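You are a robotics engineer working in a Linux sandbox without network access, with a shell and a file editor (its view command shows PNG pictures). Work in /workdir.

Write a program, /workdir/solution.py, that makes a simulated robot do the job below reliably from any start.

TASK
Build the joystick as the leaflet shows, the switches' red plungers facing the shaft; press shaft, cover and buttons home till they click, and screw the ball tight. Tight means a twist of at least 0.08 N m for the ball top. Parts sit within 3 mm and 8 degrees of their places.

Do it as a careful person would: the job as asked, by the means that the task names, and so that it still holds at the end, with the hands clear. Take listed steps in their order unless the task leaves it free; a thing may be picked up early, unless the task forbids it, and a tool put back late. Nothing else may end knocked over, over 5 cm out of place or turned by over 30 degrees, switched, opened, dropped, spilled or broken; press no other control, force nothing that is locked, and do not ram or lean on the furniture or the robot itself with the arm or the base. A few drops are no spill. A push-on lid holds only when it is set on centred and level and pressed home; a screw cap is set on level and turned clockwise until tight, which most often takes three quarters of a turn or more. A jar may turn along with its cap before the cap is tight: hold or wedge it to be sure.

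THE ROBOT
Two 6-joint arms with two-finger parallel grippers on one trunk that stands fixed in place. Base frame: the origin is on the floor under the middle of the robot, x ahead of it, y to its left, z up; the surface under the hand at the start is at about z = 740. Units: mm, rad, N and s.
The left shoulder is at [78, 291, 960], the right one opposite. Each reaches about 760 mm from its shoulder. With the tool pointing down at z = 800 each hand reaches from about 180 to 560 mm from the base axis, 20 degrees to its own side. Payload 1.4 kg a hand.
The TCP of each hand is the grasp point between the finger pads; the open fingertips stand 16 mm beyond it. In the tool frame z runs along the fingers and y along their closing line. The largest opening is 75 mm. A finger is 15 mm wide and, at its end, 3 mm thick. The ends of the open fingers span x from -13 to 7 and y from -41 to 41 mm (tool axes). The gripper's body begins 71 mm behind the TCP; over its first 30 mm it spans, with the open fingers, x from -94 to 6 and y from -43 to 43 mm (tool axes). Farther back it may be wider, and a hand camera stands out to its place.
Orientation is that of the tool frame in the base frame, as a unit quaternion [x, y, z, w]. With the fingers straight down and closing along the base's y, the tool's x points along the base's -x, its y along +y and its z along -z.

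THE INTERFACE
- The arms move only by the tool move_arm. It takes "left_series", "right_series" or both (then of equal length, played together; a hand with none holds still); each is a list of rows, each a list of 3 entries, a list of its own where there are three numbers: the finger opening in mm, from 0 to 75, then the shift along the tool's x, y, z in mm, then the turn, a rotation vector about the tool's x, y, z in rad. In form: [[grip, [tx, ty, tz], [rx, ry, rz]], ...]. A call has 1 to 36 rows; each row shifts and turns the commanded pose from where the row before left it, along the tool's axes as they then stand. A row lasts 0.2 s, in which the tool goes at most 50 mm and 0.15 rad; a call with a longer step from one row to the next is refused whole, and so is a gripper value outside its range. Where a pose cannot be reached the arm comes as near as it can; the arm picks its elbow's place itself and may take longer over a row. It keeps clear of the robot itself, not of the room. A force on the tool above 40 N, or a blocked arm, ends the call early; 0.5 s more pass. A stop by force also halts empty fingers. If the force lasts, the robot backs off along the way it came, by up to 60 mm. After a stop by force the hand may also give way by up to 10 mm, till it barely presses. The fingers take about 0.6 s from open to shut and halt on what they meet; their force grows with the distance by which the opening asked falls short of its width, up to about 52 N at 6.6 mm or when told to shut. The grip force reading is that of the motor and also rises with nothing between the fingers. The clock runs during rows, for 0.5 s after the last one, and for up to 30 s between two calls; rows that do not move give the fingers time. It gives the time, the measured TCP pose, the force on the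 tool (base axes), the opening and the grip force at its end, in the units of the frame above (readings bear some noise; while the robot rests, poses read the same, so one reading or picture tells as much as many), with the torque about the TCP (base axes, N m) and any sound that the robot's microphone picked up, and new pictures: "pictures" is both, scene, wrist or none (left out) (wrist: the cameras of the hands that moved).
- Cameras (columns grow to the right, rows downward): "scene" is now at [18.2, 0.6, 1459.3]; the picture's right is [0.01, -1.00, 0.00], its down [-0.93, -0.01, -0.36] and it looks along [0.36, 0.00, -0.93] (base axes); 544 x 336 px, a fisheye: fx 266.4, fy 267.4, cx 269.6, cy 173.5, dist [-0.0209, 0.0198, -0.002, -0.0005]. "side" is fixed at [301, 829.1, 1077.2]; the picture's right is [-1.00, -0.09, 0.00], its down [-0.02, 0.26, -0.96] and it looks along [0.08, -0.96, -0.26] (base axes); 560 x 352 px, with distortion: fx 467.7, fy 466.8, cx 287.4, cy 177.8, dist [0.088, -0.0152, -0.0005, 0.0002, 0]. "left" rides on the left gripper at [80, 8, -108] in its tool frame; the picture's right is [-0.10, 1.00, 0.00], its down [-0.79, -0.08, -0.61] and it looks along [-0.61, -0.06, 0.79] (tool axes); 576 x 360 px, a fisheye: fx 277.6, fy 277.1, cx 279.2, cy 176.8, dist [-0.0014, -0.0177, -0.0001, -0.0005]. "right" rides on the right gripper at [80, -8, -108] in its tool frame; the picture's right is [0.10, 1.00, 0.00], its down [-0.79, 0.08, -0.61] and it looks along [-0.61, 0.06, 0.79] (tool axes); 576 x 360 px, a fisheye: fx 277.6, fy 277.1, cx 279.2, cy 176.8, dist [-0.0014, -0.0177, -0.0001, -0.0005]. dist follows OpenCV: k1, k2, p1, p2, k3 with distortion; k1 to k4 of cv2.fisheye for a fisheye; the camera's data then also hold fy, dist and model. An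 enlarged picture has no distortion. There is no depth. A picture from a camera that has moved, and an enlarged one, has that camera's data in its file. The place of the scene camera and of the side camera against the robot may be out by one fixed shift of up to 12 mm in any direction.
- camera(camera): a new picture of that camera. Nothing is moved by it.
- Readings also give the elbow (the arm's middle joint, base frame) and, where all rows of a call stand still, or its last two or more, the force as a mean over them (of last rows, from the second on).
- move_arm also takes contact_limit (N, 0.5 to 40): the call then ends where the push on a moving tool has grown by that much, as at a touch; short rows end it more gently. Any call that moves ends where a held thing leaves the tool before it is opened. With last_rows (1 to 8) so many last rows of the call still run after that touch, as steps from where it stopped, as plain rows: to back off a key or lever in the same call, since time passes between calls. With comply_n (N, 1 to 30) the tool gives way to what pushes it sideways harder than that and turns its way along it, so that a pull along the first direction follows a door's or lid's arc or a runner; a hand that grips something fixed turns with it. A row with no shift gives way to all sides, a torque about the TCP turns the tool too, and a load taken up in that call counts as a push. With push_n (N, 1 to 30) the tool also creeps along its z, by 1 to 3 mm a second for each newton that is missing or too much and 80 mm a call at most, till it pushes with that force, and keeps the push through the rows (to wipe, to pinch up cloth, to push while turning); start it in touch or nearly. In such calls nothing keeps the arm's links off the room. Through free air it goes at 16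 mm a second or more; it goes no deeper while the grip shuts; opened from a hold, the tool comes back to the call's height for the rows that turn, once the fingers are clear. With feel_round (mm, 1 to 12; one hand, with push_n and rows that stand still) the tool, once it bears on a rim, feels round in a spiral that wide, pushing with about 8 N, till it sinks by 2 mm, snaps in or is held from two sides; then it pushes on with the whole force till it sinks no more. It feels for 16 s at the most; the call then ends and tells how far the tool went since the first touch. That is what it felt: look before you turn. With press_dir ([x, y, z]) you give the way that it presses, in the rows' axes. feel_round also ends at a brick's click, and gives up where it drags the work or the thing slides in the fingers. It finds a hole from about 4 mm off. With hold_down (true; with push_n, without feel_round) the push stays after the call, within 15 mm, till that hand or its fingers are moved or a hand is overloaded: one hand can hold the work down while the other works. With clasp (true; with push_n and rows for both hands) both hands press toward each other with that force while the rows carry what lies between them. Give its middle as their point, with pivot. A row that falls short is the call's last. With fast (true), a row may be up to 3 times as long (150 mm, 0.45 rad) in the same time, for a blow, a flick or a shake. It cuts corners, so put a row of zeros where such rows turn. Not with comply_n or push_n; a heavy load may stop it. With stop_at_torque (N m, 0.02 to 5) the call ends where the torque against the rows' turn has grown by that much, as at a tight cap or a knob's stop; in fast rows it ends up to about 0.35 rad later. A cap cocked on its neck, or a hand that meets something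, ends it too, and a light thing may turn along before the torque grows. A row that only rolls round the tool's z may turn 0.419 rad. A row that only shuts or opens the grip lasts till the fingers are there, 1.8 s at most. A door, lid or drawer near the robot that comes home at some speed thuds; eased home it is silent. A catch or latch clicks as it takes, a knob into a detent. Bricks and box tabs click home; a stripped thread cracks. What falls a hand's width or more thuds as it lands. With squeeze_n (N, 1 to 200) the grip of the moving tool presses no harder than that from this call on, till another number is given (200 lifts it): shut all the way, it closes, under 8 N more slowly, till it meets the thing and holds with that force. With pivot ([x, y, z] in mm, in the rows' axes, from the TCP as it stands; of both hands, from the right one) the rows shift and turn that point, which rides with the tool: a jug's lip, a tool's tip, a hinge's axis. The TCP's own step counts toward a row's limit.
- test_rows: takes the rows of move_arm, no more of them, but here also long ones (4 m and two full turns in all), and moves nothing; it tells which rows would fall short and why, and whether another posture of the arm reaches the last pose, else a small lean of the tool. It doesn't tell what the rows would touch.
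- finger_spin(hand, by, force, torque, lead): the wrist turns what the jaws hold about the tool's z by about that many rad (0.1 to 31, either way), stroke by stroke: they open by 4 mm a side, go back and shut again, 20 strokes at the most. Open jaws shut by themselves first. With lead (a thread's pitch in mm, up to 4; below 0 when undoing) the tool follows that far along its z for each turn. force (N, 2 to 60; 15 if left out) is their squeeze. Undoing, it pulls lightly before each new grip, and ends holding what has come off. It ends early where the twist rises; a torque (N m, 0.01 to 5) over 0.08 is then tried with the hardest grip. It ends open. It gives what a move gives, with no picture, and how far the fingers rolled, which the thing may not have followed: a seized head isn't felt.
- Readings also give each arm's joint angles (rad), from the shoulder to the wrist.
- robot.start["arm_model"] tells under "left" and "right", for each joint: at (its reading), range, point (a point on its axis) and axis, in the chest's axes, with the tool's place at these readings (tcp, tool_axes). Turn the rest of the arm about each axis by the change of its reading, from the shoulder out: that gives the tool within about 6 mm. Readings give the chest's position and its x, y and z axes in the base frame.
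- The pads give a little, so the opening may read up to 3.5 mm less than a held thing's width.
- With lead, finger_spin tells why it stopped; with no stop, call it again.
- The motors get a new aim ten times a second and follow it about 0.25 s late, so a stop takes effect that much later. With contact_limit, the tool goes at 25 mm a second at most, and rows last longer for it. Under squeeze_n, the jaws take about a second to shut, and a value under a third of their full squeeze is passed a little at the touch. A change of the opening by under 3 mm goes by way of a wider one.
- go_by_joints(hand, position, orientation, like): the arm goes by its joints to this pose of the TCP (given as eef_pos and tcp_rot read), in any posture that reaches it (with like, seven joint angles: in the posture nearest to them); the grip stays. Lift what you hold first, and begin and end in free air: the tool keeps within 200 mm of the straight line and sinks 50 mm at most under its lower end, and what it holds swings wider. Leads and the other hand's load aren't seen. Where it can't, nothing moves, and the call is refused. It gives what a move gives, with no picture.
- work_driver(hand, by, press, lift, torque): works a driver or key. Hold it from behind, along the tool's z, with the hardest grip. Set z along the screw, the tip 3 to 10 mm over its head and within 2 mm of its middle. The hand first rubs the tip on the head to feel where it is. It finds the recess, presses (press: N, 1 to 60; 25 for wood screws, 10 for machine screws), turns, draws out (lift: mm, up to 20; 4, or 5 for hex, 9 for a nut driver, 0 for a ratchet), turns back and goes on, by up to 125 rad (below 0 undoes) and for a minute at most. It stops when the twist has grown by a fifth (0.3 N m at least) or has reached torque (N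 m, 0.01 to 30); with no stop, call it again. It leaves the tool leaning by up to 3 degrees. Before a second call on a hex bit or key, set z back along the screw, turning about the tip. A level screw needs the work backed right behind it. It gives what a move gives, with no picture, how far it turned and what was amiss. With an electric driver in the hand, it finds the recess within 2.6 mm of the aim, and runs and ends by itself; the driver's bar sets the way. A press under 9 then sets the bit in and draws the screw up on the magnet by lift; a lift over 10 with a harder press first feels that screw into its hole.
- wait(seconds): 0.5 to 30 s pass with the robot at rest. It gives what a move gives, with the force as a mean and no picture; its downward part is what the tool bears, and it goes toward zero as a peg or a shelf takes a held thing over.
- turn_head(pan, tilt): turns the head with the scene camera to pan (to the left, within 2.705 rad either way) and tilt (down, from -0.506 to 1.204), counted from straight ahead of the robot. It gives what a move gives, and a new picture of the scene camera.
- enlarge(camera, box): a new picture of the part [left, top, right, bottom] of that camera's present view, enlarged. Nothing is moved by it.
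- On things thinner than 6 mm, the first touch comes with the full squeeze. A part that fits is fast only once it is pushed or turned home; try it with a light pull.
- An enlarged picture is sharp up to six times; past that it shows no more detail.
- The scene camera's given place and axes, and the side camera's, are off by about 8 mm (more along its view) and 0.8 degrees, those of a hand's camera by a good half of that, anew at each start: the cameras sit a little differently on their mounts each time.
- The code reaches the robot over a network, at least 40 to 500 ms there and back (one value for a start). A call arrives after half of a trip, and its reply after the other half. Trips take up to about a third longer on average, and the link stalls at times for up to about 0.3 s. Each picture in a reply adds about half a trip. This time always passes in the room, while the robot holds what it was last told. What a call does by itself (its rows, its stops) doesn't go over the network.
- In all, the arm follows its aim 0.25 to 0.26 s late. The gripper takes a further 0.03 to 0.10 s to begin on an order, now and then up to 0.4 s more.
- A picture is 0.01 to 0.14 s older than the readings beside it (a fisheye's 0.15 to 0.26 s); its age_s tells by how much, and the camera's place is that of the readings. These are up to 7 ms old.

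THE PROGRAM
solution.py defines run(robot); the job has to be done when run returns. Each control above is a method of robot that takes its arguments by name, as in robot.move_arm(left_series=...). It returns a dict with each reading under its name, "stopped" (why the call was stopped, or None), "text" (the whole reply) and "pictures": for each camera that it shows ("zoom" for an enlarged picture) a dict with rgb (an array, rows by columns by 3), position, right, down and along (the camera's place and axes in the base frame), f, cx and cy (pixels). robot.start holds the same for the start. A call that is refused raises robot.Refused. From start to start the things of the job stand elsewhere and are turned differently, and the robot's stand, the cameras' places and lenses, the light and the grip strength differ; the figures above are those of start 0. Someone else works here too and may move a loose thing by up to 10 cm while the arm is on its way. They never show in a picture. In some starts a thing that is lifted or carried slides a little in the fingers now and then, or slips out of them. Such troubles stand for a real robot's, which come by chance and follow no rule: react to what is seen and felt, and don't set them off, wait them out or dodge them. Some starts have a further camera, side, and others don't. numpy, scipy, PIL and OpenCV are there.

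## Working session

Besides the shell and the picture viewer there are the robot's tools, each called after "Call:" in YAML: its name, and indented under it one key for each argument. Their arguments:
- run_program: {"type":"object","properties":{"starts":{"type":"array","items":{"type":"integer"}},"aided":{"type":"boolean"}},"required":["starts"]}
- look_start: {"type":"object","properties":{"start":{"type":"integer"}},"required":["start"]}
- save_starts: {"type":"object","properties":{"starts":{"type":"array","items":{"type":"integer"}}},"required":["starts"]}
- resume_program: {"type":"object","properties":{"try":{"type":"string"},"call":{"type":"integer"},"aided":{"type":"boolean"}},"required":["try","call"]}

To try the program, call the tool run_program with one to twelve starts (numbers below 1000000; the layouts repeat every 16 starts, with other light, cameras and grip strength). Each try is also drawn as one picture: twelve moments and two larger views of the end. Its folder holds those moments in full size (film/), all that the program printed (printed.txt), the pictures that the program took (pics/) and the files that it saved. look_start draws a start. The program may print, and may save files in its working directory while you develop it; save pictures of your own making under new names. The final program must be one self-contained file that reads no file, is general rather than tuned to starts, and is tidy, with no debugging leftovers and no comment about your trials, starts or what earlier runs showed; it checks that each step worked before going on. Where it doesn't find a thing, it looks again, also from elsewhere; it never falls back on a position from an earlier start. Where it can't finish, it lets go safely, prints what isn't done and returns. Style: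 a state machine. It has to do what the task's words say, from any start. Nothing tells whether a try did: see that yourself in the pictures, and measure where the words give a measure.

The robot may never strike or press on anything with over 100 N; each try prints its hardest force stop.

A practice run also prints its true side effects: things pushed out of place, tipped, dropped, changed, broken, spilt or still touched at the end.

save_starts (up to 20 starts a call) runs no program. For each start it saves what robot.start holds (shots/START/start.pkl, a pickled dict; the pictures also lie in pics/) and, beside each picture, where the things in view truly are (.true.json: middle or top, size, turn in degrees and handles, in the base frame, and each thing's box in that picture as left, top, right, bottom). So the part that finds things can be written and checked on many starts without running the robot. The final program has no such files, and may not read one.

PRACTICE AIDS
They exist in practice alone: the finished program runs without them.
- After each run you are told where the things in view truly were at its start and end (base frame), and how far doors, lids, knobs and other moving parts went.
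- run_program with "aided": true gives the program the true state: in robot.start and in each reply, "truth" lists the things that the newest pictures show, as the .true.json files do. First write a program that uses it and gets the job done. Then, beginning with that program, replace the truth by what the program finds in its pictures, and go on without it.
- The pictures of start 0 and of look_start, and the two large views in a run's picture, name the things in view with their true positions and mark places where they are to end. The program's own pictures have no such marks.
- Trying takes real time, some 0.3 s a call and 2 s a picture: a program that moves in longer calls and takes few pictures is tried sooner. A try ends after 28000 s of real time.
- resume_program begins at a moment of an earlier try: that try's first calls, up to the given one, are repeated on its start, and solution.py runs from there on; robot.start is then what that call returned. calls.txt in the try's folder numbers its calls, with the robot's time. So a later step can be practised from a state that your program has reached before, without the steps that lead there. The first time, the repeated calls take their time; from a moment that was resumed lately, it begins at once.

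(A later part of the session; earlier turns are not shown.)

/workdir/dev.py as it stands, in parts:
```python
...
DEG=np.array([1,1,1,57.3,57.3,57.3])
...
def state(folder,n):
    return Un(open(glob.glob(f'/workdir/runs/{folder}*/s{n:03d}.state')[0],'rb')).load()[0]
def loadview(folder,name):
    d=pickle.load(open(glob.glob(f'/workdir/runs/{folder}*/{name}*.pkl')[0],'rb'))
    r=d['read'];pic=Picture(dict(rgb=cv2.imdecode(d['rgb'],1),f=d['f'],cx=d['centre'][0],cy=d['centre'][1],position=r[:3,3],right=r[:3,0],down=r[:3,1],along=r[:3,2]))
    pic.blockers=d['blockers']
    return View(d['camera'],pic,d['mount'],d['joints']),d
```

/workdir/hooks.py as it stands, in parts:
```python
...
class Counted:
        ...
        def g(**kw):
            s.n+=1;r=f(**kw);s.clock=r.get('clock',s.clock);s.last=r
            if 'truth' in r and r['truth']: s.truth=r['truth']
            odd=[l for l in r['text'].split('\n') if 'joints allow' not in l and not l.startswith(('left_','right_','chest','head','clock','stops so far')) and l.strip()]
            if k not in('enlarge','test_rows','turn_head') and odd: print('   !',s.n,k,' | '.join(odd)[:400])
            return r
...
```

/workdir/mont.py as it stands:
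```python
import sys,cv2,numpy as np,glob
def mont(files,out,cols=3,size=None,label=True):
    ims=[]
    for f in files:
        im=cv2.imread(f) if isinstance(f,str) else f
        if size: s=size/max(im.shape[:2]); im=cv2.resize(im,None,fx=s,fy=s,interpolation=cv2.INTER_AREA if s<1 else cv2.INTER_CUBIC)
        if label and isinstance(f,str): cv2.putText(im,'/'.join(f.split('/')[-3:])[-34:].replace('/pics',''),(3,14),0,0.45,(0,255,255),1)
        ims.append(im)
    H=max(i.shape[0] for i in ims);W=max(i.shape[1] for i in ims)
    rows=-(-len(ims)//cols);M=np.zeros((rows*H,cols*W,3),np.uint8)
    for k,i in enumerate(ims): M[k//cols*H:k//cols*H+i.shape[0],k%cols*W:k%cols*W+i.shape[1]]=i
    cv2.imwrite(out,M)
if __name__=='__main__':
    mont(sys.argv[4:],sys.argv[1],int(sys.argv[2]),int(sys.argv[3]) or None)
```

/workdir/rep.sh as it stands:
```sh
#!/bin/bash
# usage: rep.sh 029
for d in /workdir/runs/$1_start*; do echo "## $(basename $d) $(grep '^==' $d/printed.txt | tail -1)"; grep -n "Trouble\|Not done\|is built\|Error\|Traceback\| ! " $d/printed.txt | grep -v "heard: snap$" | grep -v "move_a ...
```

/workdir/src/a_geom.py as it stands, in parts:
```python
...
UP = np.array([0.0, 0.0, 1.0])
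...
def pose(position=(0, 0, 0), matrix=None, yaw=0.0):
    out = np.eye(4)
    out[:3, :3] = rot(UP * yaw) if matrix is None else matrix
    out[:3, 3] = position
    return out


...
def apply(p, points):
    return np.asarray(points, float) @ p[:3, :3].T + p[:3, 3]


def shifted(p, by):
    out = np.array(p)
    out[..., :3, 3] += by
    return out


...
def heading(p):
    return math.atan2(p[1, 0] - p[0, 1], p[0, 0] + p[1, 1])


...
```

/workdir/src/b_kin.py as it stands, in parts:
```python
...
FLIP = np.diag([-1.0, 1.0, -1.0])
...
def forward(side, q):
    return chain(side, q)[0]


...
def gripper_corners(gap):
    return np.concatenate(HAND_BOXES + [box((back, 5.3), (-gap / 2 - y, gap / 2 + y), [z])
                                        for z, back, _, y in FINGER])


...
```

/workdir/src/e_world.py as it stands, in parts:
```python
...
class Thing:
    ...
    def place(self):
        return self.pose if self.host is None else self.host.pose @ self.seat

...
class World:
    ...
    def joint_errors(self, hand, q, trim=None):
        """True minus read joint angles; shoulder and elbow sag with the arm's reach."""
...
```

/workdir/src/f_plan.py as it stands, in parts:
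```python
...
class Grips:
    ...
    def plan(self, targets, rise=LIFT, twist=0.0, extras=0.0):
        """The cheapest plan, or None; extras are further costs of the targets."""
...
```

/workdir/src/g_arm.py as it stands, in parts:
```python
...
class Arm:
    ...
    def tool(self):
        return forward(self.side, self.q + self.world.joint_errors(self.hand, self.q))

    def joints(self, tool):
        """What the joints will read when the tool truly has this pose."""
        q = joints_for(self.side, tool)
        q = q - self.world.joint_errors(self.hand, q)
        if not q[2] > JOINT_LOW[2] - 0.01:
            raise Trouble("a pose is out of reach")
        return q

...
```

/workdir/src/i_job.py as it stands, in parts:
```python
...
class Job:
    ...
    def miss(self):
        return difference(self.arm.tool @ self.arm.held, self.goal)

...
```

Call:
run_program:
  starts: [96,86,87,88,89,90,91,93]
  aided: true

```text
start 96: the program ran to its end; ended at 1359 s after 671 calls; force stops 0; side effects: none; picture: runs/034_start96/film.png
truly, at the start (base frame, mm): joystick base middle [356.0, 22.0, 756.0], turned -113.0 degrees; micro switch middle [246.0, -57.0, 745.0], turned 68.0 degrees; micro switch middle [225.0, -131.0, 745.0], turned 61.0 degrees; micro switch middle [498.0, 88.0, 745.0], turned 84.0 degrees; micro switch middle [212.0, 12.0, 745.0], turned -93.0 degrees; actuator ring middle [476.0, -25.0, 746.0], turned -29.0 degrees; dust sleeve middle [334.0, -97.0, 756.0], turned -6.0 degrees; steel shaft middle [411.0, -91.0, 791.0], turned -89.0 degrees; joystick cover middle [430.0, 205.0, 764.0], turned 142.0 degrees; fire button middle [231.0, 74.0, 754.0], turned -118.0 degrees; fire button middle [248.0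, 221.0, 754.0], turned -172.0 degrees; ball top middle [296.0, -184.0, 757.0], turned 57.0 degrees; parts holder middle [412.0, -118.0, 748.0], turned -89.0 degrees; address label middle [463.0, 385.0, 815.0], turned -90.0 degrees; leaflet middle [657.0, 70.0, 873.0], turned -96.0 degrees
truly, at the end (base frame, mm): joystick base middle [353.0, 20.0, 756.0], turned -118.0 degrees; micro switch middle [349.0, 26.0, 769.0], turned 62.0 degrees; micro switch middle [354.0, -6.0, 769.0], turned 153.0 degrees; micro switch middle [386.0, 0.0, 769.0], turned -118.0 degrees; micro switch middle [381.0, 32.0, 769.0], turned -28.0 degrees; actuator ring middle [368.0, 13.0, 770.0], turned 154.0 degrees; dust sleeve middle [367.0, 13.0, 817.0], turned 87.0 degrees; steel shaft middle [367.0, 12.0, 797.0], turned -25.0 degrees; joystick cover middle [353.0, 20.0, 777.0], turned -118.0 degrees; fire button middle [324.0, 60.0, 783.0], turned -101.0 degrees; fire button middle [304.0, 21.0, 783.0], turned 175.0 degrees; ball top middle [367.0, 12.0, 851.0], turned 15.0 degrees; brown mailer right inner wall middle [324.0, 506.0, 741.0], turned to 0.0 degrees (shut 90.0, open 0.0); brown mailer right wall top middle [324.0, 535.0, 741.0], turned to 0.0 degrees (shut 90.0, open 0.0); brown mailer right front ear middle [247.0, 573.0, 741.0], turned to -0.0 degrees (shut 90.0, open 0.0); brown mailer right outer wall middle [324.0, 565.0, 741.0], turned to -0.0 degrees (shut 90.0, open 0.0)
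truly, parts that move: brown mailer right inner wall turns from 90 (shut) to 0 (open) degrees: 0 at the start, 0 to 0 on the way, 0 at the end; brown mailer right wall top turns from 90 (shut) to 0 (open) degrees: 0 at the start, 0 to 0 on the way, 0 at the end; brown mailer right front ear turns from 90 (shut) to 0 (open) degrees: -0 at the start, -0 to -0 on the way, -0 at the end; brown mailer right outer wall turns from 90 (shut) to 0 (open) degrees: -0 at the start, -0 to -0 on the way, -0 at the end

start 86: the program ran to its end; ended at 1116 s after 549 calls; force stops 0; side effects: none; picture: runs/034_start86/film.png
truly, at the start (base frame, mm): joystick base middle [431.0, -20.0, 756.0], turned -90.0 degrees; micro switch middle [289.0, -136.0, 745.0], turned 0.0 degrees; micro switch middle [447.0, -104.0, 745.0], turned -115.0 degrees; micro switch middle [278.0, -26.0, 745.0], turned 73.0 degrees; micro switch middle [323.0, -247.0, 745.0], turned 172.0 degrees; actuator ring middle [354.0, -188.0, 746.0], turned -7.0 degrees; dust sleeve middle [567.0, -278.0, 756.0], turned 57.0 degrees; steel shaft middle [554.0, -156.0, 791.0], turned -77.0 degrees; joystick cover middle [517.0, 131.0, 764.0], turned -1.0 degrees; fire button middle [370.0, 105.0, 754.0], turned 106.0 degrees; fire button middle [274.0, 149.0, 754.0], turned 106.0 degrees; ball top middle [565.0, -31.0, 757.0], turned -20.0 degrees; parts holder middle [560.0, -183.0, 748.0], turned -77.0 degrees; address label middle [513.0, 335.0, 815.0], turned -90.0 degrees; label feeder middle [557.0, 335.0, 777.0], turned -90.0 degrees
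truly, at the end (base frame, mm): joystick base middle [433.0, -12.0, 756.0], turned -100.0 degrees; micro switch middle [427.0, -8.0, 769.0], turned 79.0 degrees; micro switch middle [471.0, -22.0, 769.0], turned -100.0 degrees; micro switch middle [456.0, 7.0, 769.0], turned -10.0 degrees; micro switch middle [442.0, -37.0, 769.0], turned 171.0 degrees; actuator ring middle [449.0, -15.0, 770.0], turned -94.0 degrees; dust sleeve middle [449.0, -15.0, 817.0], turned 93.0 degrees; steel shaft middle [449.0, -15.0, 797.0], turned 80.0 degrees; joystick cover middle [433.0, -12.0, 777.0], turned -101.0 degrees; fire button middle [394.0, 17.0, 783.0], turned 36.0 degrees; fire button middle [386.0, -26.0, 783.0], turned -10.0 degrees; ball top middle [449.0, -15.0, 851.0], turned -1.0 degrees; brown mailer right front ear middle [297.0, 523.0, 741.0], turned to -0.0 degrees (shut 90.0, open 0.0); brown mailer right inner wall middle [374.0, 456.0, 741.0], turned to 0.0 degrees (shut 90.0, open 0.0); brown mailer right wall top middle [374.0, 485.0, 741.0], turned to 0.0 degrees (shut 90.0, open 0.0); brown mailer right outer wall middle [374.0, 515.0, 741.0], turned to -0.0 degrees (shut 90.0, open 0.0)
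truly, parts that move: brown mailer right front ear turns from 90 (shut) to 0 (open) degrees: -0 at the start, -0 to -0 on the way, -0 at the end; brown mailer right inner wall turns from 90 (shut) to 0 (open) degrees: 0 at the start, 0 to 0 on the way, 0 at the end; brown mailer right wall top turns from 90 (shut) to 0 (open) degrees: 0 at the start, 0 to 0 on the way, 0 at the end; brown mailer right outer wall turns from 90 (shut) to 0 (open) degrees: -0 at the start, -0 to -0 on the way, -0 at the end

start 87: the program ran to its end; ended at 1341 s after 588 calls; force stops 0; side effects: none; picture: runs/034_start87/film.png
truly, at the start (base frame, mm): joystick base middle [454.0, 35.0, 756.0], turned -92.0 degrees; micro switch middle [583.0, -10.0, 745.0], turned -131.0 degrees; micro switch middle [325.0, -8.0, 745.0], turned -25.0 degrees; micro switch middle [467.0, -217.0, 745.0], turned -125.0 degrees; micro switch middle [373.0, -181.0, 745.0], turned 24.0 degrees; actuator ring middle [380.0, 177.0, 746.0], turned -121.0 degrees; dust sleeve middle [342.0, -67.0, 756.0], turned -47.0 degrees; steel shaft middle [548.0, -89.0, 791.0], turned -121.0 degrees; joystick cover middle [502.0, 220.0, 764.0], turned -34.0 degrees; fire button middle [303.0, 126.0, 754.0], turned 140.0 degrees; fire button middle [342.0, 243.0, 754.0], turned -61.0 degrees; ball top middle [629.0, -163.0, 757.0], turned -177.0 degrees; parts holder middle [535.0, -112.0, 748.0], turned -121.0 degrees; address label middle [563.0, 385.0, 815.0], turned -90.0 degrees; label feeder middle [607.0, 385.0, 777.0], turned -90.0 degrees
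truly, at the end (base frame, mm): joystick base middle [465.0, 65.0, 756.0], turned -83.0 degrees; micro switch middle [480.0, 90.0, 769.0], turned 7.0 degrees; micro switch middle [458.0, 67.0, 769.0], turned 97.0 degrees; micro switch middle [480.0, 44.0, 769.0], turned -173.0 degrees; micro switch middle [503.0, 67.0, 769.0], turned -83.0 degrees; actuator ring middle [480.0, 67.0, 770.0], turned 158.0 degrees; dust sleeve middle [481.0, 67.0, 817.0], turned 146.0 degrees; steel shaft middle [481.0, 67.0, 797.0], turned -83.0 degrees; joystick cover middle [465.0, 65.0, 777.0], turned -83.0 degrees; fire button middle [418.0, 81.0, 783.0], turned 150.0 degrees; fire button middle [424.0, 37.0, 783.0], turned -141.0 degrees; ball top middle [481.0, 67.0, 851.0], turned -122.0 degrees; brown mailer right front ear middle [347.0, 573.0, 741.0], turned to -0.0 degrees (shut 90.0, open 0.0); brown mailer right inner wall middle [424.0, 506.0, 741.0], turned to 0.0 degrees (shut 90.0, open 0.0); brown mailer right wall top middle [424.0, 535.0, 741.0], turned to 0.0 degrees (shut 90.0, open 0.0); brown mailer right outer wall middle [424.0, 565.0, 741.0], turned to -0.0 degrees (shut 90.0, open 0.0)
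truly, parts that move: brown mailer right front ear turns from 90 (shut) to 0 (open) degrees: -0 at the start, -0 to -0 on the way, -0 at the end; brown mailer right inner wall turns from 90 (shut) to 0 (open) degrees: 0 at the start, 0 to 0 on the way, 0 at the end; brown mailer right wall top turns from 90 (shut) to 0 (open) degrees: 0 at the start, 0 to 0 on the way, 0 at the end; brown mailer right outer wall turns from 90 (shut) to 0 (open) degrees: -0 at the start, -0 to -0 on the way, -0 at the end

start 88: the program ran to its end; ended at 1267 s after 612 calls; force stops 1, the hardest at 40 N; side effects: none; picture: runs/034_start88/film.png
truly, at the start (base frame, mm): joystick base middle [429.0, 2.0, 756.0], turned -85.0 degrees; micro switch middle [326.0, 1.0, 745.0], turned 117.0 degrees; micro switch middle [291.0, -123.0, 745.0], turned -107.0 degrees; micro switch middle [293.0, -184.0, 745.0], turned -25.0 degrees; micro switch middle [562.0, -68.0, 745.0], turned -127.0 degrees; actuator ring middle [579.0, -238.0, 746.0], turned -102.0 degrees; dust sleeve middle [298.0, 79.0, 756.0], turned -128.0 degrees; steel shaft middle [485.0, -167.0, 791.0], turned -74.0 degrees; joystick cover middle [471.0, 155.0, 764.0], turned 19.0 degrees; fire button middle [361.0, -124.0, 754.0], turned -71.0 degrees; fire button middle [336.0, 186.0, 754.0], turned -76.0 degrees; ball top middle [583.0, 20.0, 757.0], turned 131.0 degrees; parts holder middle [492.0, -193.0, 748.0], turned -74.0 degrees; address label middle [513.0, 335.0, 815.0], turned -90.0 degrees; leaflet middle [734.0, -17.0, 873.0], turned -87.0 degrees; label feeder middle [557.0, 335.0, 777.0], turned -90.0 degrees
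truly, at the end (base frame, mm): joystick base middle [432.0, 10.0, 756.0], turned -89.0 degrees; micro switch middle [470.0, 8.0, 769.0], turned -89.0 degrees; micro switch middle [446.0, -12.0, 769.0], turned -178.0 degrees; micro switch middle [425.0, 13.0, 769.0], turned 91.0 degrees; micro switch middle [451.0, 34.0, 769.0], turned 1.0 degrees; actuator ring middle [448.0, 11.0, 770.0], turned -84.0 degrees; dust sleeve middle [448.0, 11.0, 817.0], turned -20.0 degrees; steel shaft middle [448.0, 11.0, 797.0], turned -88.0 degrees; joystick cover middle [432.0, 10.0, 777.0], turned -89.0 degrees; fire button middle [387.0, 32.0, 783.0], turned -157.0 degrees; fire button middle [388.0, -12.0, 783.0], turned -43.0 degrees; ball top middle [448.0, 11.0, 851.0], turned 150.0 degrees; brown mailer right front ear middle [297.0, 523.0, 741.0], turned to -0.0 degrees (shut 90.0, open 0.0); brown mailer right inner wall middle [374.0, 456.0, 741.0], turned to 0.0 degrees (shut 90.0, open 0.0); brown mailer right wall top middle [374.0, 485.0, 741.0], turned to 0.0 degrees (shut 90.0, open 0.0); brown mailer right outer wall middle [374.0, 515.0, 741.0], turned to -0.0 degrees (shut 90.0, open 0.0)
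truly, parts that move: brown mailer right front ear turns from 90 (shut) to 0 (open) degrees: -0 at the start, -0 to -0 on the way, -0 at the end; brown mailer right inner wall turns from 90 (shut) to 0 (open) degrees: 0 at the start, 0 to 0 on the way, 0 at the end; brown mailer right wall top turns from 90 (shut) to 0 (open) degrees: 0 at the start, 0 to 0 on the way, 0 at the end; brown mailer right outer wall turns from 90 (shut) to 0 (open) degrees: -0 at the start, -0 to -0 on the way, -0 at the end

start 89: the program ran to its end; ended at 1288 s after 617 calls; force stops 0; side effects: none; picture: runs/034_start89/film.png
truly, at the start (base frame, mm): joystick base middle [451.0, 96.0, 756.0], turned -90.0 degrees; micro switch middle [307.0, -82.0, 745.0], turned 2.0 degrees; micro switch middle [550.0, 41.0, 745.0], turned -106.0 degrees; micro switch middle [241.0, -130.0, 745.0], turned 62.0 degrees; micro switch middle [272.0, 136.0, 745.0], turned 49.0 degrees; actuator ring middle [503.0, -89.0, 746.0], turned 137.0 degrees; dust sleeve middle [369.0, -13.0, 756.0], turned -8.0 degrees; steel shaft middle [440.0, -10.0, 791.0], turned -89.0 degrees; joystick cover middle [432.0, 249.0, 764.0], turned 117.0 degrees; fire button middle [307.0, 216.0, 754.0], turned -9.0 degrees; fire button middle [344.0, 138.0, 754.0], turned -30.0 degrees; ball top middle [246.0, -31.0, 757.0], turned 107.0 degrees; parts holder middle [441.0, -37.0, 748.0], turned -89.0 degrees; address label middle [463.0, 435.0, 815.0], turned -90.0 degrees; label feeder middle [507.0, 435.0, 777.0], turned -90.0 degrees
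truly, at the end (base frame, mm): joystick base middle [455.0, 108.0, 756.0], turned -95.0 degrees; micro switch middle [466.0, 84.0, 769.0], turned 175.0 degrees; micro switch middle [493.0, 102.0, 769.0], turned -95.0 degrees; micro switch middle [476.0, 129.0, 769.0], turned -5.0 degrees; micro switch middle [449.0, 112.0, 769.0], turned 85.0 degrees; actuator ring middle [471.0, 106.0, 770.0], turned 148.0 degrees; dust sleeve middle [471.0, 107.0, 817.0], turned -55.0 degrees; steel shaft middle [471.0, 106.0, 797.0], turned 85.0 degrees; joystick cover middle [455.0, 108.0, 777.0], turned -95.0 degrees; fire button middle [410.0, 90.0, 783.0], turned -28.0 degrees; fire button middle [414.0, 133.0, 783.0], turned -48.0 degrees; ball top middle [471.0, 106.0, 851.0], turned 89.0 degrees; address label middle [463.0, 435.0, 815.0], turned -90.0 degrees; brown mailer right inner wall middle [324.0, 556.0, 741.0], turned to 0.0 degrees (shut 90.0, open 0.0); brown mailer right wall top middle [324.0, 585.0, 741.0], turned to 0.0 degrees (shut 90.0, open 0.0); brown mailer right front ear middle [247.0, 623.0, 741.0], turned to -0.0 degrees (shut 90.0, open 0.0)
truly, parts that move: brown mailer right inner wall turns from 90 (shut) to 0 (open) degrees: 0 at the start, 0 to 0 on the way, 0 at the end; brown mailer right wall top turns from 90 (shut) to 0 (open) degrees: 0 at the start, 0 to 0 on the way, 0 at the end; brown mailer right front ear turns from 90 (shut) to 0 (open) degrees: -0 at the start, -0 to -0 on the way, -0 at the end

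start 90: the program ran to its end; ended at 1196 s after 551 calls; force stops 0; side effects: none; picture: runs/034_start90/film.png
truly, at the start (base frame, mm): joystick base middle [481.0, 80.0, 756.0], turned -90.0 degrees; micro switch middle [344.0, -93.0, 745.0], turned 88.0 degrees; micro switch middle [386.0, 43.0, 745.0], turned -81.0 degrees; micro switch middle [378.0, 220.0, 745.0], turned -89.0 degrees; micro switch middle [330.0, 76.0, 745.0], turned 56.0 degrees; actuator ring middle [557.0, -25.0, 746.0], turned 46.0 degrees; dust sleeve middle [307.0, -13.0, 756.0], turned -13.0 degrees; steel shaft middle [490.0, -20.0, 791.0], turned -120.0 degrees; joystick cover middle [597.0, 275.0, 764.0], turned -161.0 degrees; fire button middle [484.0, 271.0, 754.0], turned -141.0 degrees; fire button middle [601.0, 74.0, 754.0], turned -130.0 degrees; ball top middle [387.0, -13.0, 757.0], turned 5.0 degrees; address label middle [563.0, 435.0, 815.0], turned -90.0 degrees; parts holder middle [477.0, -43.0, 748.0], turned -120.0 degrees; label feeder middle [607.0, 435.0, 777.0], turned -90.0 degrees; brown mailer right inner wall middle [424.0, 556.0, 741.0], turned to 0.0 degrees (shut 90.0, open 0.0)
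truly, at the end (base frame, mm): joystick base middle [484.0, 92.0, 756.0], turned -91.0 degrees; micro switch middle [503.0, 115.0, 769.0], turned -1.0 degrees; micro switch middle [522.0, 89.0, 769.0], turned -91.0 degrees; micro switch middle [496.0, 70.0, 769.0], turned 179.0 degrees; micro switch middle [477.0, 96.0, 769.0], turned 89.0 degrees; actuator ring middle [499.0, 92.0, 770.0], turned 60.0 degrees; dust sleeve middle [500.0, 92.0, 817.0], turned -88.0 degrees; steel shaft middle [500.0, 92.0, 797.0], turned -90.0 degrees; joystick cover middle [484.0, 92.0, 777.0], turned -91.0 degrees; fire button middle [439.0, 71.0, 783.0], turned 112.0 degrees; fire button middle [440.0, 115.0, 783.0], turned -116.0 degrees; ball top middle [500.0, 92.0, 851.0], turned 49.0 degrees; brown mailer right front ear middle [347.0, 623.0, 741.0], turned to -0.0 degrees (shut 90.0, open 0.0); brown mailer right inner wall middle [424.0, 556.0, 741.0], turned to 0.0 degrees (shut 90.0, open 0.0); brown mailer right wall top middle [424.0, 585.0, 741.0], turned to 0.0 degrees (shut 90.0, open 0.0); brown mailer right outer wall middle [424.0, 615.0, 741.0], turned to -0.0 degrees (shut 90.0, open 0.0)
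truly, parts that move: brown mailer right inner wall turns from 90 (shut) to 0 (open) degrees: 0 at the start, 0 to 0 on the way, 0 at the end; brown mailer right front ear turns from 90 (shut) to 0 (open) degrees: -0 at the start, -0 to -0 on the way, -0 at the end; brown mailer right wall top turns from 90 (shut) to 0 (open) degrees: 0 at the start, 0 to 0 on the way, 0 at the end; brown mailer right outer wall turns from 90 (shut) to 0 (open) degrees: -0 at the start, -0 to -0 on the way, -0 at the end

start 91: the program ran to its end; ended at 1329 s after 639 calls; force stops 0; side effects: none; picture: runs/034_start91/film.png
truly, at the start (base frame, mm): joystick base middle [516.0, 21.0, 756.0], turned -93.0 degrees; micro switch middle [370.0, -37.0, 745.0], turned -141.0 degrees; micro switch middle [388.0, 50.0, 745.0], turned 163.0 degrees; micro switch middle [574.0, -122.0, 745.0], turned 102.0 degrees; micro switch middle [297.0, 173.0, 745.0], turned 110.0 degrees; actuator ring middle [410.0, -136.0, 746.0], turned -15.0 degrees; dust sleeve middle [325.0, -157.0, 756.0], turned 30.0 degrees; steel shaft middle [479.0, -109.0, 791.0], turned -97.0 degrees; joystick cover middle [424.0, 240.0, 764.0], turned 108.0 degrees; fire button middle [502.0, 139.0, 754.0], turned 117.0 degrees; fire button middle [266.0, 273.0, 754.0], turned 68.0 degrees; ball top middle [578.0, -179.0, 757.0], turned -162.0 degrees; address label middle [513.0, 385.0, 815.0], turned -90.0 degrees; parts holder middle [476.0, -136.0, 748.0], turned -97.0 degrees; label feeder middle [557.0, 385.0, 777.0], turned -90.0 degrees
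truly, at the end (base frame, mm): joystick base middle [518.0, 22.0, 756.0], turned -97.0 degrees; micro switch middle [556.0, 15.0, 769.0], turned -96.0 degrees; micro switch middle [529.0, -2.0, 769.0], turned 173.0 degrees; micro switch middle [540.0, 42.0, 769.0], turned -6.0 degrees; micro switch middle [512.0, 26.0, 769.0], turned 83.0 degrees; actuator ring middle [534.0, 20.0, 770.0], turned -6.0 degrees; dust sleeve middle [535.0, 20.0, 817.0], turned 53.0 degrees; steel shaft middle [534.0, 20.0, 797.0], turned -96.0 degrees; joystick cover middle [518.0, 22.0, 777.0], turned -97.0 degrees; fire button middle [477.0, 49.0, 783.0], turned 96.0 degrees; fire button middle [472.0, 5.0, 783.0], turned -59.0 degrees; ball top middle [534.0, 20.0, 851.0], turned -124.0 degrees; brown mailer right front ear middle [297.0, 573.0, 741.0], turned to -0.0 degrees (shut 90.0, open 0.0); brown mailer right inner wall middle [374.0, 506.0, 741.0], turned to 0.0 degrees (shut 90.0, open 0.0); brown mailer right wall top middle [374.0, 535.0, 741.0], turned to 0.0 degrees (shut 90.0, open 0.0); brown mailer right outer wall middle [374.0, 565.0, 741.0], turned to -0.0 degrees (shut 90.0, open 0.0)
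truly, parts that move: brown mailer right front ear turns from 90 (shut) to 0 (open) degrees: -0 at the start, -0 to -0 on the way, -0 at the end; brown mailer right inner wall turns from 90 (shut) to 0 (open) degrees: 0 at the start, 0 to 0 on the way, 0 at the end; brown mailer right wall top turns from 90 (shut) to 0 (open) degrees: 0 at the start, 0 to 0 on the way, 0 at the end; brown mailer right outer wall turns from 90 (shut) to 0 (open) degrees: -0 at the start, -0 to -0 on the way, -0 at the end

start 93: the program ran to its end; ended at 1200 s after 578 calls; force stops 0; side effects: none; picture: runs/034_start93/film.png
truly, at the start (base frame, mm): joystick base middle [409.0, -49.0, 756.0], turned -90.0 degrees; micro switch middle [548.0, -267.0, 745.0], turned -133.0 degrees; micro switch middle [385.0, -163.0, 745.0], turned 138.0 degrees; micro switch middle [303.0, 166.0, 745.0], turned -70.0 degrees; micro switch middle [512.0, 20.0, 745.0], turned 149.0 degrees; actuator ring middle [421.0, -309.0, 746.0], turned -77.0 degrees; dust sleeve middle [341.0, 52.0, 756.0], turned 167.0 degrees; steel shaft middle [475.0, -147.0, 791.0], turned -82.0 degrees; joystick cover middle [481.0, 123.0, 764.0], turned -180.0 degrees; fire button middle [305.0, -148.0, 754.0], turned 129.0 degrees; fire button middle [291.0, -50.0, 754.0], turned -82.0 degrees; ball top middle [539.0, -43.0, 757.0], turned 173.0 degrees; address label middle [513.0, 285.0, 815.0], turned -90.0 degrees; parts holder middle [478.0, -174.0, 748.0], turned -82.0 degrees; label feeder middle [557.0, 285.0, 777.0], turned -90.0 degrees; brown mailer right inner wall middle [374.0, 406.0, 741.0], turned to 0.0 degrees (shut 90.0, open 0.0)
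truly, at the end (base frame, mm): joystick base middle [403.0, -43.0, 756.0], turned -98.0 degrees; micro switch middle [441.0, -51.0, 769.0], turned -97.0 degrees; micro switch middle [396.0, -39.0, 769.0], turned 82.0 degrees; micro switch middle [412.0, -67.0, 769.0], turned 172.0 degrees; micro switch middle [425.0, -23.0, 769.0], turned -8.0 degrees; actuator ring middle [419.0, -45.0, 770.0], turned 6.0 degrees; dust sleeve middle [419.0, -45.0, 817.0], turned 142.0 degrees; steel shaft middle [418.0, -45.0, 797.0], turned -96.0 degrees; joystick cover middle [403.0, -43.0, 777.0], turned -98.0 degrees; fire button middle [356.0, -59.0, 783.0], turned 121.0 degrees; fire button middle [362.0, -15.0, 783.0], turned -120.0 degrees; ball top middle [418.0, -45.0, 851.0], turned -165.0 degrees; brown mailer right front ear middle [297.0, 473.0, 741.0], turned to -0.0 degrees (shut 90.0, open 0.0); brown mailer right wall top middle [374.0, 435.0, 741.0], turned to 0.0 degrees (shut 90.0, open 0.0); brown mailer right inner wall middle [374.0, 406.0, 741.0], turned to 0.0 degrees (shut 90.0, open 0.0); brown mailer right outer wall middle [374.0, 465.0, 741.0], turned to -0.0 degrees (shut 90.0, open 0.0)
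truly, parts that move: brown mailer right inner wall turns from 90 (shut) to 0 (open) degrees: 0 at the start, 0 to 0 on the way, 0 at the end; brown mailer right front ear turns from 90 (shut) to 0 (open) degrees: -0 at the start, -0 to -0 on the way, -0 at the end; brown mailer right wall top turns from 90 (shut) to 0 (open) degrees: 0 at the start, 0 to 0 on the way, 0 at the end; brown mailer right outer wall turns from 90 (shut) to 0 (open) degrees: -0 at the start, -0 to -0 on the way, -0 at the end
```

```bash
cd /workdir; cp -r src src_v2; ./rep.sh 034 12
```

```text
## 034_start86 == finish call 547 clock 1104 real 1845
99:Trouble in fetch: the switch is not where it was
391:The joystick is built.
## 034_start87 == finish call 586 clock 1330 real 2188
221:Trouble in align: the base is not where it was
416:The joystick is built.
## 034_start88 == finish call 610 clock 1256 real 2012
328:Trouble in fetch: the ball stands otherwise than was planned for
339:   ! 380 move_arm stopped in row 12 (left hand): the force on the tool passed its limit at 40 N (the readings are from after the stop); the commanded pose is now the 
340:Trouble in fetch: stopped in row 12 (left hand): the force on the tool passed its limit at 40 N (the readings are from after the stop); the commanded pose is now the 
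420:The joystick is built.
## 034_start89 == finish call 613 clock 1275 real 2075
403:The joystick is built.
## 034_start90 == finish call 549 clock 1184 real 1986
100:Trouble in fetch: the switch is not where it was
413:The joystick is built.
## 034_start91 == finish call 637 clock 1311 real 2107
415:The joystick is built.
## 034_start93 == finish call 576 clock 1189 real 1947
402:The joystick is built.
## 034_start96 == finish call 669 clock 1345 real 2109
97:   ! 135 move_arm stopped in row 15 (left hand): the arm was blocked (arm near the robot's body); the commanded pose is now the measured one
98:Trouble in fetch: stopped in row 15 (left hand): the arm was blocked (arm near the robot's body); the commanded pose is now the measured one
412:The joystick is built.
```

```bash
cd /workdir; f=runs/034_start88/printed.txt; sed -n 320,358p $f | cut -c1-190 | grep -v "^   T\|^== \(look\|sight\|survey\)"; echo; f=runs/034_start87/printed.txt; sed -n 205,238p $f | cut -c1-150 | grep -v "^== \(look\|sight\|survey\)"; echo; sed -n 90,112p runs/034_start96/printed.txt | cut -c1-150| grep -v "^   T\|^== \(look\|sight\|survey\)"; for s in 86 90; do sed -n 96,108p runs/034_start$s/printed.txt | grep "plan\|see" | cut -c1-130; done
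```

```text
363 see base 0.91 348 [ 1.1 -0.5  0.4 -0.1 -0.1  0.1]
363 seated sleeve 0.91 258 [-0.5 -0.  -0.3 -0.  -0.1  0. ]
== accept call 363 clock 769 real 1259
== choose call 363 clock 769 real 1259
363 plan ball ball left (0.0, 0.0, 16.0) 0.38 2.77 [570.8  42.5 740. ] False 0.0
== fetch call 363 clock 769 real 1259
365 see ball 0.93 107 [12.3 -1.9  2.8 -0.  -0.   0. ]
Trouble in fetch: the ball stands otherwise than was planned for
== recover call 365 clock 779 real 1268
377 survey []
== choose call 377 clock 793 real 1293
377 plan ball ball left (0.0, 0.0, 16.0) 0.38 2.76 [570.7  42.1 740. ] False 0.0
== fetch call 377 clock 793 real 1294
379 see ball 0.94 107 [ 9.  -2.7  1.3 -0.  -0.   0. ]
   ! 380 move_arm stopped in row 12 (left hand): the force on the tool passed its limit at 40 N (the readings are from after the stop); the commanded pose is now the measured one
Trouble in fetch: stopped in row 12 (left hand): the force on the tool passed its limit at 40 N (the readings are from after the stop); the commanded pose is now the measured one
== recover call 380 clock 810 real 1304
389 survey []
== choose call 389 clock 817 real 1321
389 plan ball ball left (0.0, 0.0, 16.0) 0.55 2.92 [575.8  40.6 740.1] False 0.0
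== fetch call 389 clock 817 real 1322
391 see ball 0.92 107 [-1.7  0.6 -0.6  0.  -0.   0. ]
393 see ball 0.92 92 [-0.8  0.8  0.7 -0.  -0.  -0. ]
394 down [-2.1  1.4  0.8  0.1  0.2  0. ] [ 0.1  6.7 -5.5 -2.3 -0.6  0.4]
395 down [-0.2  0.4  0.8 -0.1 -0.  -0. ] [-0.2  7.  -5.5 -1.5 -0.1  0.7]
396 grip 33.0 34
== carry call 397 clock 844 real 1339
399 load ball 0.92 0.95 0.92 100 [-0.2 -0.1 -0.3 -0.  -1.   0. ] [ 0.2 -0.  -0.8 -0.  -0.4  0.2]
399 see base 0.89 297 [ 2.8 -1.2  2.9 -0.1 -0.4  0.2]
== align call 399 clock 848 real 1347

212 see base 0.7 378 [ 1.7 -1.1  1.6 -0.   0.3  0.8]
== align call 213 clock 497 real 779
215 load cover 0.94 0.93 0.94 519 [-0.1 -0.1  0.1  0.  -0.1 -0.1] [-0.1 -0.1  0.1  0.1 -0.1 -0.1]
215 see base 0.79 524 [-0.2  6.   0.1  0.1  0.1 -0.5]
215 hover [ -0.3 -50.9  88.4  -8.1  -1.6  -1.5] [ 3.   7.   5.5  4.   4.5 -0. ]
217 load cover 0.94 0.93 0.94 519 [-0.1  0.   0.  -0.1 -0.1  0.1] [-0.   0.   0.  -0.1 -0.1  0.1]
217 see base 0.59 420 [-1.5  3.   1.3 -0.   0.   0.7]
217 hover [  4.1 -44.3  66.6  -7.   -1.4  -2.9] [3.  7.  5.5 4.  4.5 2.8]
219 load cover 0.92 0.92 0.92 518 [ 0.1 -0.   0.  -0.  -0.1  0. ] [ 0.1 -0.   0.  -0.  -0.1  0. ]
219 see base 0.52 413 [-0.5  1.7  1.4 -0.   0.  -0. ]
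219 hover [  4.9 -43.9  65.9  -7.3  -1.7  -1.8] [3.  7.  5.5 4.  4.5 3.5]
== insert call 219 clock 520 real 868
221 peck [  4.9 -44.1  55.5  -7.3  -1.6  -2.2] [-3.8 -2.6  1.6]
== align call 221 clock 536 real 908
223 load cover 0.92 0.92 0.92 518 [-0.2 -0.1 -0.   0.  -0.3  0. ] [-0.2 -0.1 -0.   0.  -0.3  0. ]
223 see base 0.28 360 [ 1.  -2.9 -0.   0.   0.1 -0.2]
Trouble in align: the base is not where it was
== recover call 223 clock 541 real 934
   T ('k base', 461, 54, 756, -83, 0) ('switch', 477, 79, 769, 7, 0) ('switch', 454, 56, 769, 97, 0) ('switch', 476, 33, 769, -173, 0) ('switch', 499,
233 survey []
== choose call 233 clock 560 real 1033
== choose_again call 233 clock 560 real 1033
== carry call 233 clock 560 real 1033
== peer call 233 clock 560 real 1033
235 load cover 0.93 0.93 0.93 402 [ 0.1 -0.  -0.   0.1  0.1  0. ] [ 0.1 -0.  -0.   0.1  0.1  0. ]
235 see base 0.88 358 [ 3.1 -1.6  0.6 -0.2 -0.1  0.2]
== align call 236 clock 604 real 1084
238 load cover 0.95 0.95 0.95 519 [-0.  -0.3 -0.1  0.1  0.  -0.1] [-0.  -0.3 -0.1  0.1  0.  -0.1]
238 see base 1.0 46 [-0.2 -0.6  0.1  0.   0.   0.1]
238 hover [-2.3  3.2 56.3  0.6  1.   0.2] [ 1.9 -0.7  0.3  2.8  3.5  2.3]
240 load cover 0.95 0.95 0.95 518 [ 0.2  0.2  0.1 -0.1  0.1 -0. ] [ 0.2  0.2  0.1 -0.1  0.1  0. ]

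118 see base 0.69 512 [ 1.1  1.1  0.6  0.  -0.2 -0.2]
118 seated switch 0.81 259 [-0.1 -0.3  1.1  0.4 -0.5  0.4]
== accept call 118 clock 229 real 381
== choose call 118 clock 229 real 381
133 plan switch 4 switch left (0, 2.1, 8) -0.0 5.91 [218.7  19.7 740. ] True 0.3
== fetch call 133 clock 229 real 394
   ! 135 move_arm stopped in row 15 (left hand): the arm was blocked (arm near the robot's body); the commanded pose is now the measured one
Trouble in fetch: stopped in row 15 (left hand): the arm was blocked (arm near the robot's body); the commanded pose is now the measured one
== recover call 135 clock 243 real 397
150 survey []
== choose call 150 clock 257 real 424
180 plan switch 4 switch left (-2.9, 0, 8) -0.37 6.33 [218.4  19.6 740. ] True 0
== fetch call 180 clock 257 real 447
183 see switch 0.77 278 [-3.1 -0.8  1.   0.1 -0.1 -0.1]
186 see switch 0.7 279 [-0.6 -0.4  1.3 -0.2 -0.2  0.1]
188 down [ 0.7 -0.5  1.1 -0.  -0.1 -0. ] [-1.   1.6  1.3 -1.2 -1.4  1.2]
189 grip 32.8 33.8
== set_down call 190 clock 297 real 470
 99 plan switch 4 switch right (-2.9, 0, 8) 0.2 3.93 [ 442.8 -103.6  740. ] False 0.0
101 see switch 0.01 323 [ 2.1  0.5  0.3  0.  -0.  -2. ]
119 plan switch 4 switch right (0, 2.1, 8) 0.2 2.66 [266.4 -26.  740.1] False 0.0
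107 plan switch 4 switch left (-2.9, 0, 8) 0.2 3.52 [334.6 -99.1 740. ] False 0.0
110 see switch 0.06 277 [-3.2  0.4 -0.3 -0.   0.  -0.1]
128 plan switch 4 switch left (-2.9, 0, 8) 0.38 4.49 [ 322.5 -174.   740. ] False 0.0
```

```bash
cd /workdir; export OMP_NUM_THREADS=1; cat > t3.py <<'E'
from dev import *
j=state('034_start96',135);a=j.arms['left'];p=j.plan
print(a.reply['text'][:900]);print('q',a.q,'tool',a.tool[:3,3],'read',forward(1,a.q)[:3,3]);g=p.part.place@pose(yaw=p.skew)@p.grasp;print('goal',g[:3,3],a.joints(shifted(g,UP*26)), 'err',j.world.joint_errors('left',a.q))
print('corners x min',apply(a.tool,gripper_corners(40))[:,0].min(),'wrist',(a.tool@[-44,0,-110,1]),'yaw',np.degrees(heading(a.tool@pose(matrix=FLIP))))
j=state('034_start88',380);a=j.arms['left'];print(a.q,a.tool[:3,3],a.force,j.plan.part.pose[:3,3])
j=state('034_start87',213);a=j.arm;print(a.hand,a.q,j.miss()*DEG,a.droop)
E
python3 t3.py; d=runs/034_start87;python3 mont.py pics/m2.png 3 400 $d/v212_see.jpg $d/v215_see.jpg $d/v223_see.jpg; sed -n 200,205p $d/printed.txt | cut -c1-150
```

```text
clock: 243.0
left_eef_pos: [212.4, 15.1, 839.0]
left_tcp_rot: [0.636, 0.772, 0.003, -0.01]
left_wrist_force: [-0.6, 0.3, -2.2]
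left_torque: [-0.04, 0.0, 0.02]
left_finger_gap: 58.4
left_finger_force: 0.1
left_joint angles: [1.114, 0.494, 0.0, 1.785, 0.883, 1.567, -0.267]
left_elbow: [123.5, 169.2, 1191.7]
right_eef_pos: [225.6, -427.1, 950.9]
right_tcp_rot: [-0.005, 1.0, 0.001, -0.009]
right_wrist_force: [0.5, -0.9, -0.2]
right_torque: [0.04, 0.01, 0.03]
right_finger_gap: 36.3
right_finger_force: 0.1
right_joint angles: [-0.539, -0.082, 0.0, 2.023, 1.216, 1.578, -0.548]
right_elbow: [58.1, -296.4, 1222.5]
left joints allow a turn about the tool's z of: [1.745, -2.443]
chest position: [-0.0, 0.2, 959.9]
chest axes: [[1.0, 0.0, 0.0], [0.0, 1.0, 0.0], [0.0, 0.0, 1.0]]
head pan, tilt: [0.0, 1.051]
stops so far: 1
stopped in row 15 (left hand): the arm was blocked (arm near the robot's body);
q [-1.11  0.49  1.79  0.88 -0.   -0.27] tool [216.17  21.79 836.8 ] read [212.38  15.1  839.04]
goal [216.52  19.71 758.29] [-1.11  0.59  1.87  0.68 -0.01 -0.26] err [ 0.02 -0.01  0.03 -0.02  0.01  0.03]
corners x min 169.87395989882566 wrist [227.25 -22.77 946.02   1.  ] yaw -76.13738968014408
[-0.52  1.3   0.52  0.89 -0.01 -0.07] [562.44  48.35 776.34] [ 8.9 -4.6 -0.1] [579.44  39.5  740.24]
left [-0.7   0.93  0.72  1.37 -0.08 -1.42] [ -4.03 -22.66 101.98  -3.7    0.53  -0.95] [ 0.  0.  0.  0.  0. -0.]
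208 down [-0.5 -0.3 -0.4 -0.   0.   0.2] [ 0.7  2.1 -2.4  1.4 -0.8 -0. ]
209 grip 42.8 43.8
== carry call 210 clock 485 real 748
== peer call 210 clock 485 real 748
212 load cover 0.94 0.95 0.94 507 [-0.8 -0.2  0.9  0.1  0.1  0. ] [-0.9 -0.3  1.   0.1  0.1  0. ]
212 see base 0.7 378 [ 1.7 -1.1  1.6 -0.   0.3  0.8]
```

View /workdir/pics/m2.png

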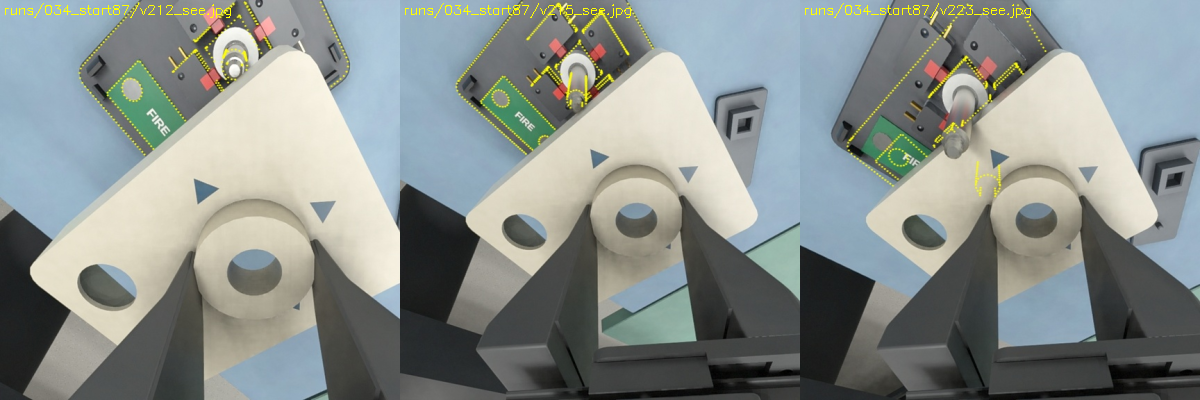

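```bash
cd /workdir; export OMP_NUM_THREADS=1; cat > t3.py <<'E'
from dev import *
for n in (210,213,219,221,223,236):
    j=state('034_start87',n);a=j.arm;print(n,'q',a.q,'aim',a.aim,'tool',a.tool[:3,3],'aimtool',forward(1,a.aim)[:3,3],a.force,a.torque)
for nm in ('v212_see','v215_see','v217_see'):
    v,d=loadview('034_start87',nm);print(nm,v.joints,forward(1,v.joints)[:3,3])
E
python3 t3.py; sed -n 210,216p runs/034_start87/calls.txt;  sed -n 233,238p runs/034_start87/calls.txt; grep -n "T (" runs/034_start87/printed.txt | sed -n 6,7p | cut -c1-400
```

```text
210 q [-0.24  0.89  1.25  0.94 -0.   -0.87] aim [-0.23  0.87  1.23  0.95 -0.01 -0.87] tool [486.27 258.54 799.27] aimtool [512.68 225.18 817.3 ] [-0.1  0.5 -3.6] [ 0.05 -0.03  0.03]
213 q [-0.7   0.93  0.72  1.37 -0.08 -1.42] aim [-0.69  0.93  0.72  1.4  -0.02 -1.42] tool [464.68  33.77 908.66] aimtool [468.41  16.36 918.14] [-5.3  1.  -3. ] [-0.15  0.08  0.01]
219 q [-0.71  0.86  0.98  1.11 -0.1  -1.44] aim [-0.67  0.87  1.    1.19 -0.01 -1.43] tool [469.05  24.98 872.97] aimtool [466.    28.66 873.26] [ 3.3 -7.5  1.8] [-0.19  0.01 -0.05]
221 q [-0.71  0.87  1.01  1.07 -0.1  -1.44] aim [-0.67  0.89  1.03  1.17 -0.02 -1.43] tool [469.19  24.65 862.51] aimtool [461.66  30.11 855.9 ] [-3.8 -2.6  1.6] [-0.2  -0.01  0.01]
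223 q [-0.7   0.89  1.09  0.98 -0.08 -1.44] aim [-0.67  0.91  1.11  1.05 -0.01 -1.43] tool [470.94  29.54 835.45] aimtool [466.81  28.19 830.45] [ 0.5 -4.9  3.1] [-0.01  0.1   0.  ]
236 q [-0.65  0.9   0.8   1.37 -0.   -1.31] aim [-0.65  0.9   0.79  1.37  0.   -1.31] tool [469.89  77.5  906.26] aimtool [473.1   41.45 913.2 ] [-6.4  5.  -2.6] [-0.04 -0.06 -0.04]
v212_see [-0.8   0.99  0.66  1.4  -0.02 -1.31] [436.8  -34.72 905.92]
v215_see [-0.72  0.87  0.89  1.18 -0.11 -1.42] [463.23 -22.08 903.86]
v217_see [-0.71  0.87  0.96  1.12 -0.1  -1.45] [467.37 -14.18 883.48]
210 485.2 s move_arm
211 490.4 s move_arm
212 490.6 s enlarge
213 496.8 s move_arm
214 501.6 s move_arm
215 501.9 s enlarge
216 512.3 s move_arm
233 562.3 s enlarge
234 597.2 s move_arm
235 597.4 s enlarge
236 604.1 s move_arm
237 608.3 s move_arm
238 608.5 s enlarge
194:   T ('k base', 454, 35, 756, -92, 0) ('switch', 474, 58, 769, -2, 0) ('switch', 448, 38, 769, 88, 0) ('switch', 466, 12, 769, 178, 0) ('switch', 493, 31, 769, -92, 0) ('r ring', 470, 35, 770, 149, 0) (' shaft', 470, 35, 797, -92, 0)
223:   T ('k base', 461, 54, 756, -83, 0) ('switch', 477, 79, 769, 7, 0) ('switch', 454, 56, 769, 97, 0) ('switch', 476, 33, 769, -173, 0) ('switch', 499, 55, 769, -83, 0) ('r ring', 477, 56, 770, 158, 2) ('sleeve', 342, -67, 756, -47, 0) (' shaft', 477, 56, 797, -84, 0) (' cover', 459, 4, 806, -95, 7) ('button', 303, 126, 754, 140, 0) ('button', 342, 243, 754, -61, 0) ('ll top', 629, -163, 757, -
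```

```bash
cd /workdir; python3 - <<'E'
import re,glob,numpy as np
for f in sorted(glob.glob('runs/03[034]_*/printed.txt')):
    o=[]
    for l in open(f):
        m=re.match(r'\s*(\d+) load (\w+) (\S+) (\S+) (\S+) (\d+) \[(.*?)\] \[(.*?)\]',l)
        if m:
            d=np.array(m[7].split(),float)
            if np.abs(d[:3]).max()>2.4 or np.abs(d[3:]).max()>3 or float(m[5])<0.62: o.append(f'{m[1]}:{m[2]}({m[5]}){d.tolist()}')
    t=open(f).read()
    print(f[5:16],'pecks',t.count(' peck '),'again',t.count('== try_again'),'press',max([int(x) for x in re.findall(r' press (\d+)',t)] or [0]),'hovermax',max(np.abs(np.array(x.split(),float)[:2]).max() for x in re.findall(r'hover \[(.*?)\]',t)),*o[:4])
E
```

```text
030_start64 pecks 4 again 0 press 4 hovermax 2.0
030_start65 pecks 14 again 0 press 4 hovermax 2.5 102:switch(0.91)[-0.2, 0.6, -1.3, -3.5, -0.1, 16.4]
030_start69 pecks 14 again 0 press 4 hovermax 2.7
030_start76 pecks 22 again 3 press 8 hovermax 6.4 162:switch(0.77)[-2.7, -0.4, -0.2, 0.2, -0.1, -0.3] 164:switch(0.77)[2.5, 0.1, -3.5, -0.1, 1.1, -0.2] 187:shaft(0.87)[-1.2, -0.0, -0.3, 3.1, 3.3, 1.8] 189:shaft(0.78)[0.6, -0.0, -3.1, 0.0, 0.8, 0.1]
033_start80 pecks 7 again 0 press 4 hovermax 1.7
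033_start82 pecks 14 again 0 press 4 hovermax 2.4
033_start83 pecks 15 again 1 press 23 hovermax 4.3 91:switch(0.88)[0.6, -0.3, -0.9, -8.2, 0.3, -13.3] 142:switch(0.83)[-0.1, 0.6, -0.5, -11.6, -0.2, -13.5]
033_start84 pecks 16 again 0 press 4 hovermax 3.4 798:button(0.7)[-3.9, 0.2, -0.3, -0.0, -1.1, 0.0]
034_start86 pecks 14 again 0 press 8 hovermax 3.8 336:ball(0.85)[-2.1, -0.1, -3.1, -0.0, 1.5, 0.2]
034_start87 pecks 15 again 0 press 8 hovermax 50.9 167:shaft(0.89)[0.2, -0.2, -2.6, -0.0, 1.5, -0.6] 280:button(0.89)[-0.2, -0.4, 2.6, 0.3, 0.4, -0.0]
034_start88 pecks 14 again 0 press 4 hovermax 3.2
034_start89 pecks 15 again 0 press 4 hovermax 2.9 400:ball(0.54)[-0.4, -0.5, -0.1, -0.2, 0.1, 0.0]
034_start90 pecks 15 again 1 press 4 hovermax 3.0 145:switch(0.83)[-0.1, -0.2, -3.1, 0.1, 0.2, -0.3] 257:button(0.89)[-1.6, -0.2, 3.0, 0.6, 0.8, -0.2]
034_start91 pecks 14 again 0 press 4 hovermax 3.3 194:shaft(0.77)[0.3, -0.1, -3.3, 0.0, 0.0, -0.1]
034_start93 pecks 14 again 0 press 4 hovermax 4.3 154:switch(0.88)[-2.6, 0.2, -0.2, 0.0, -1.4, 0.2]
034_start96 pecks 14 again 0 press 4 hovermax 3.6 225:switch(0.92)[-2.7, -0.1, 2.4, -0.1, -0.5, 0.1]
```

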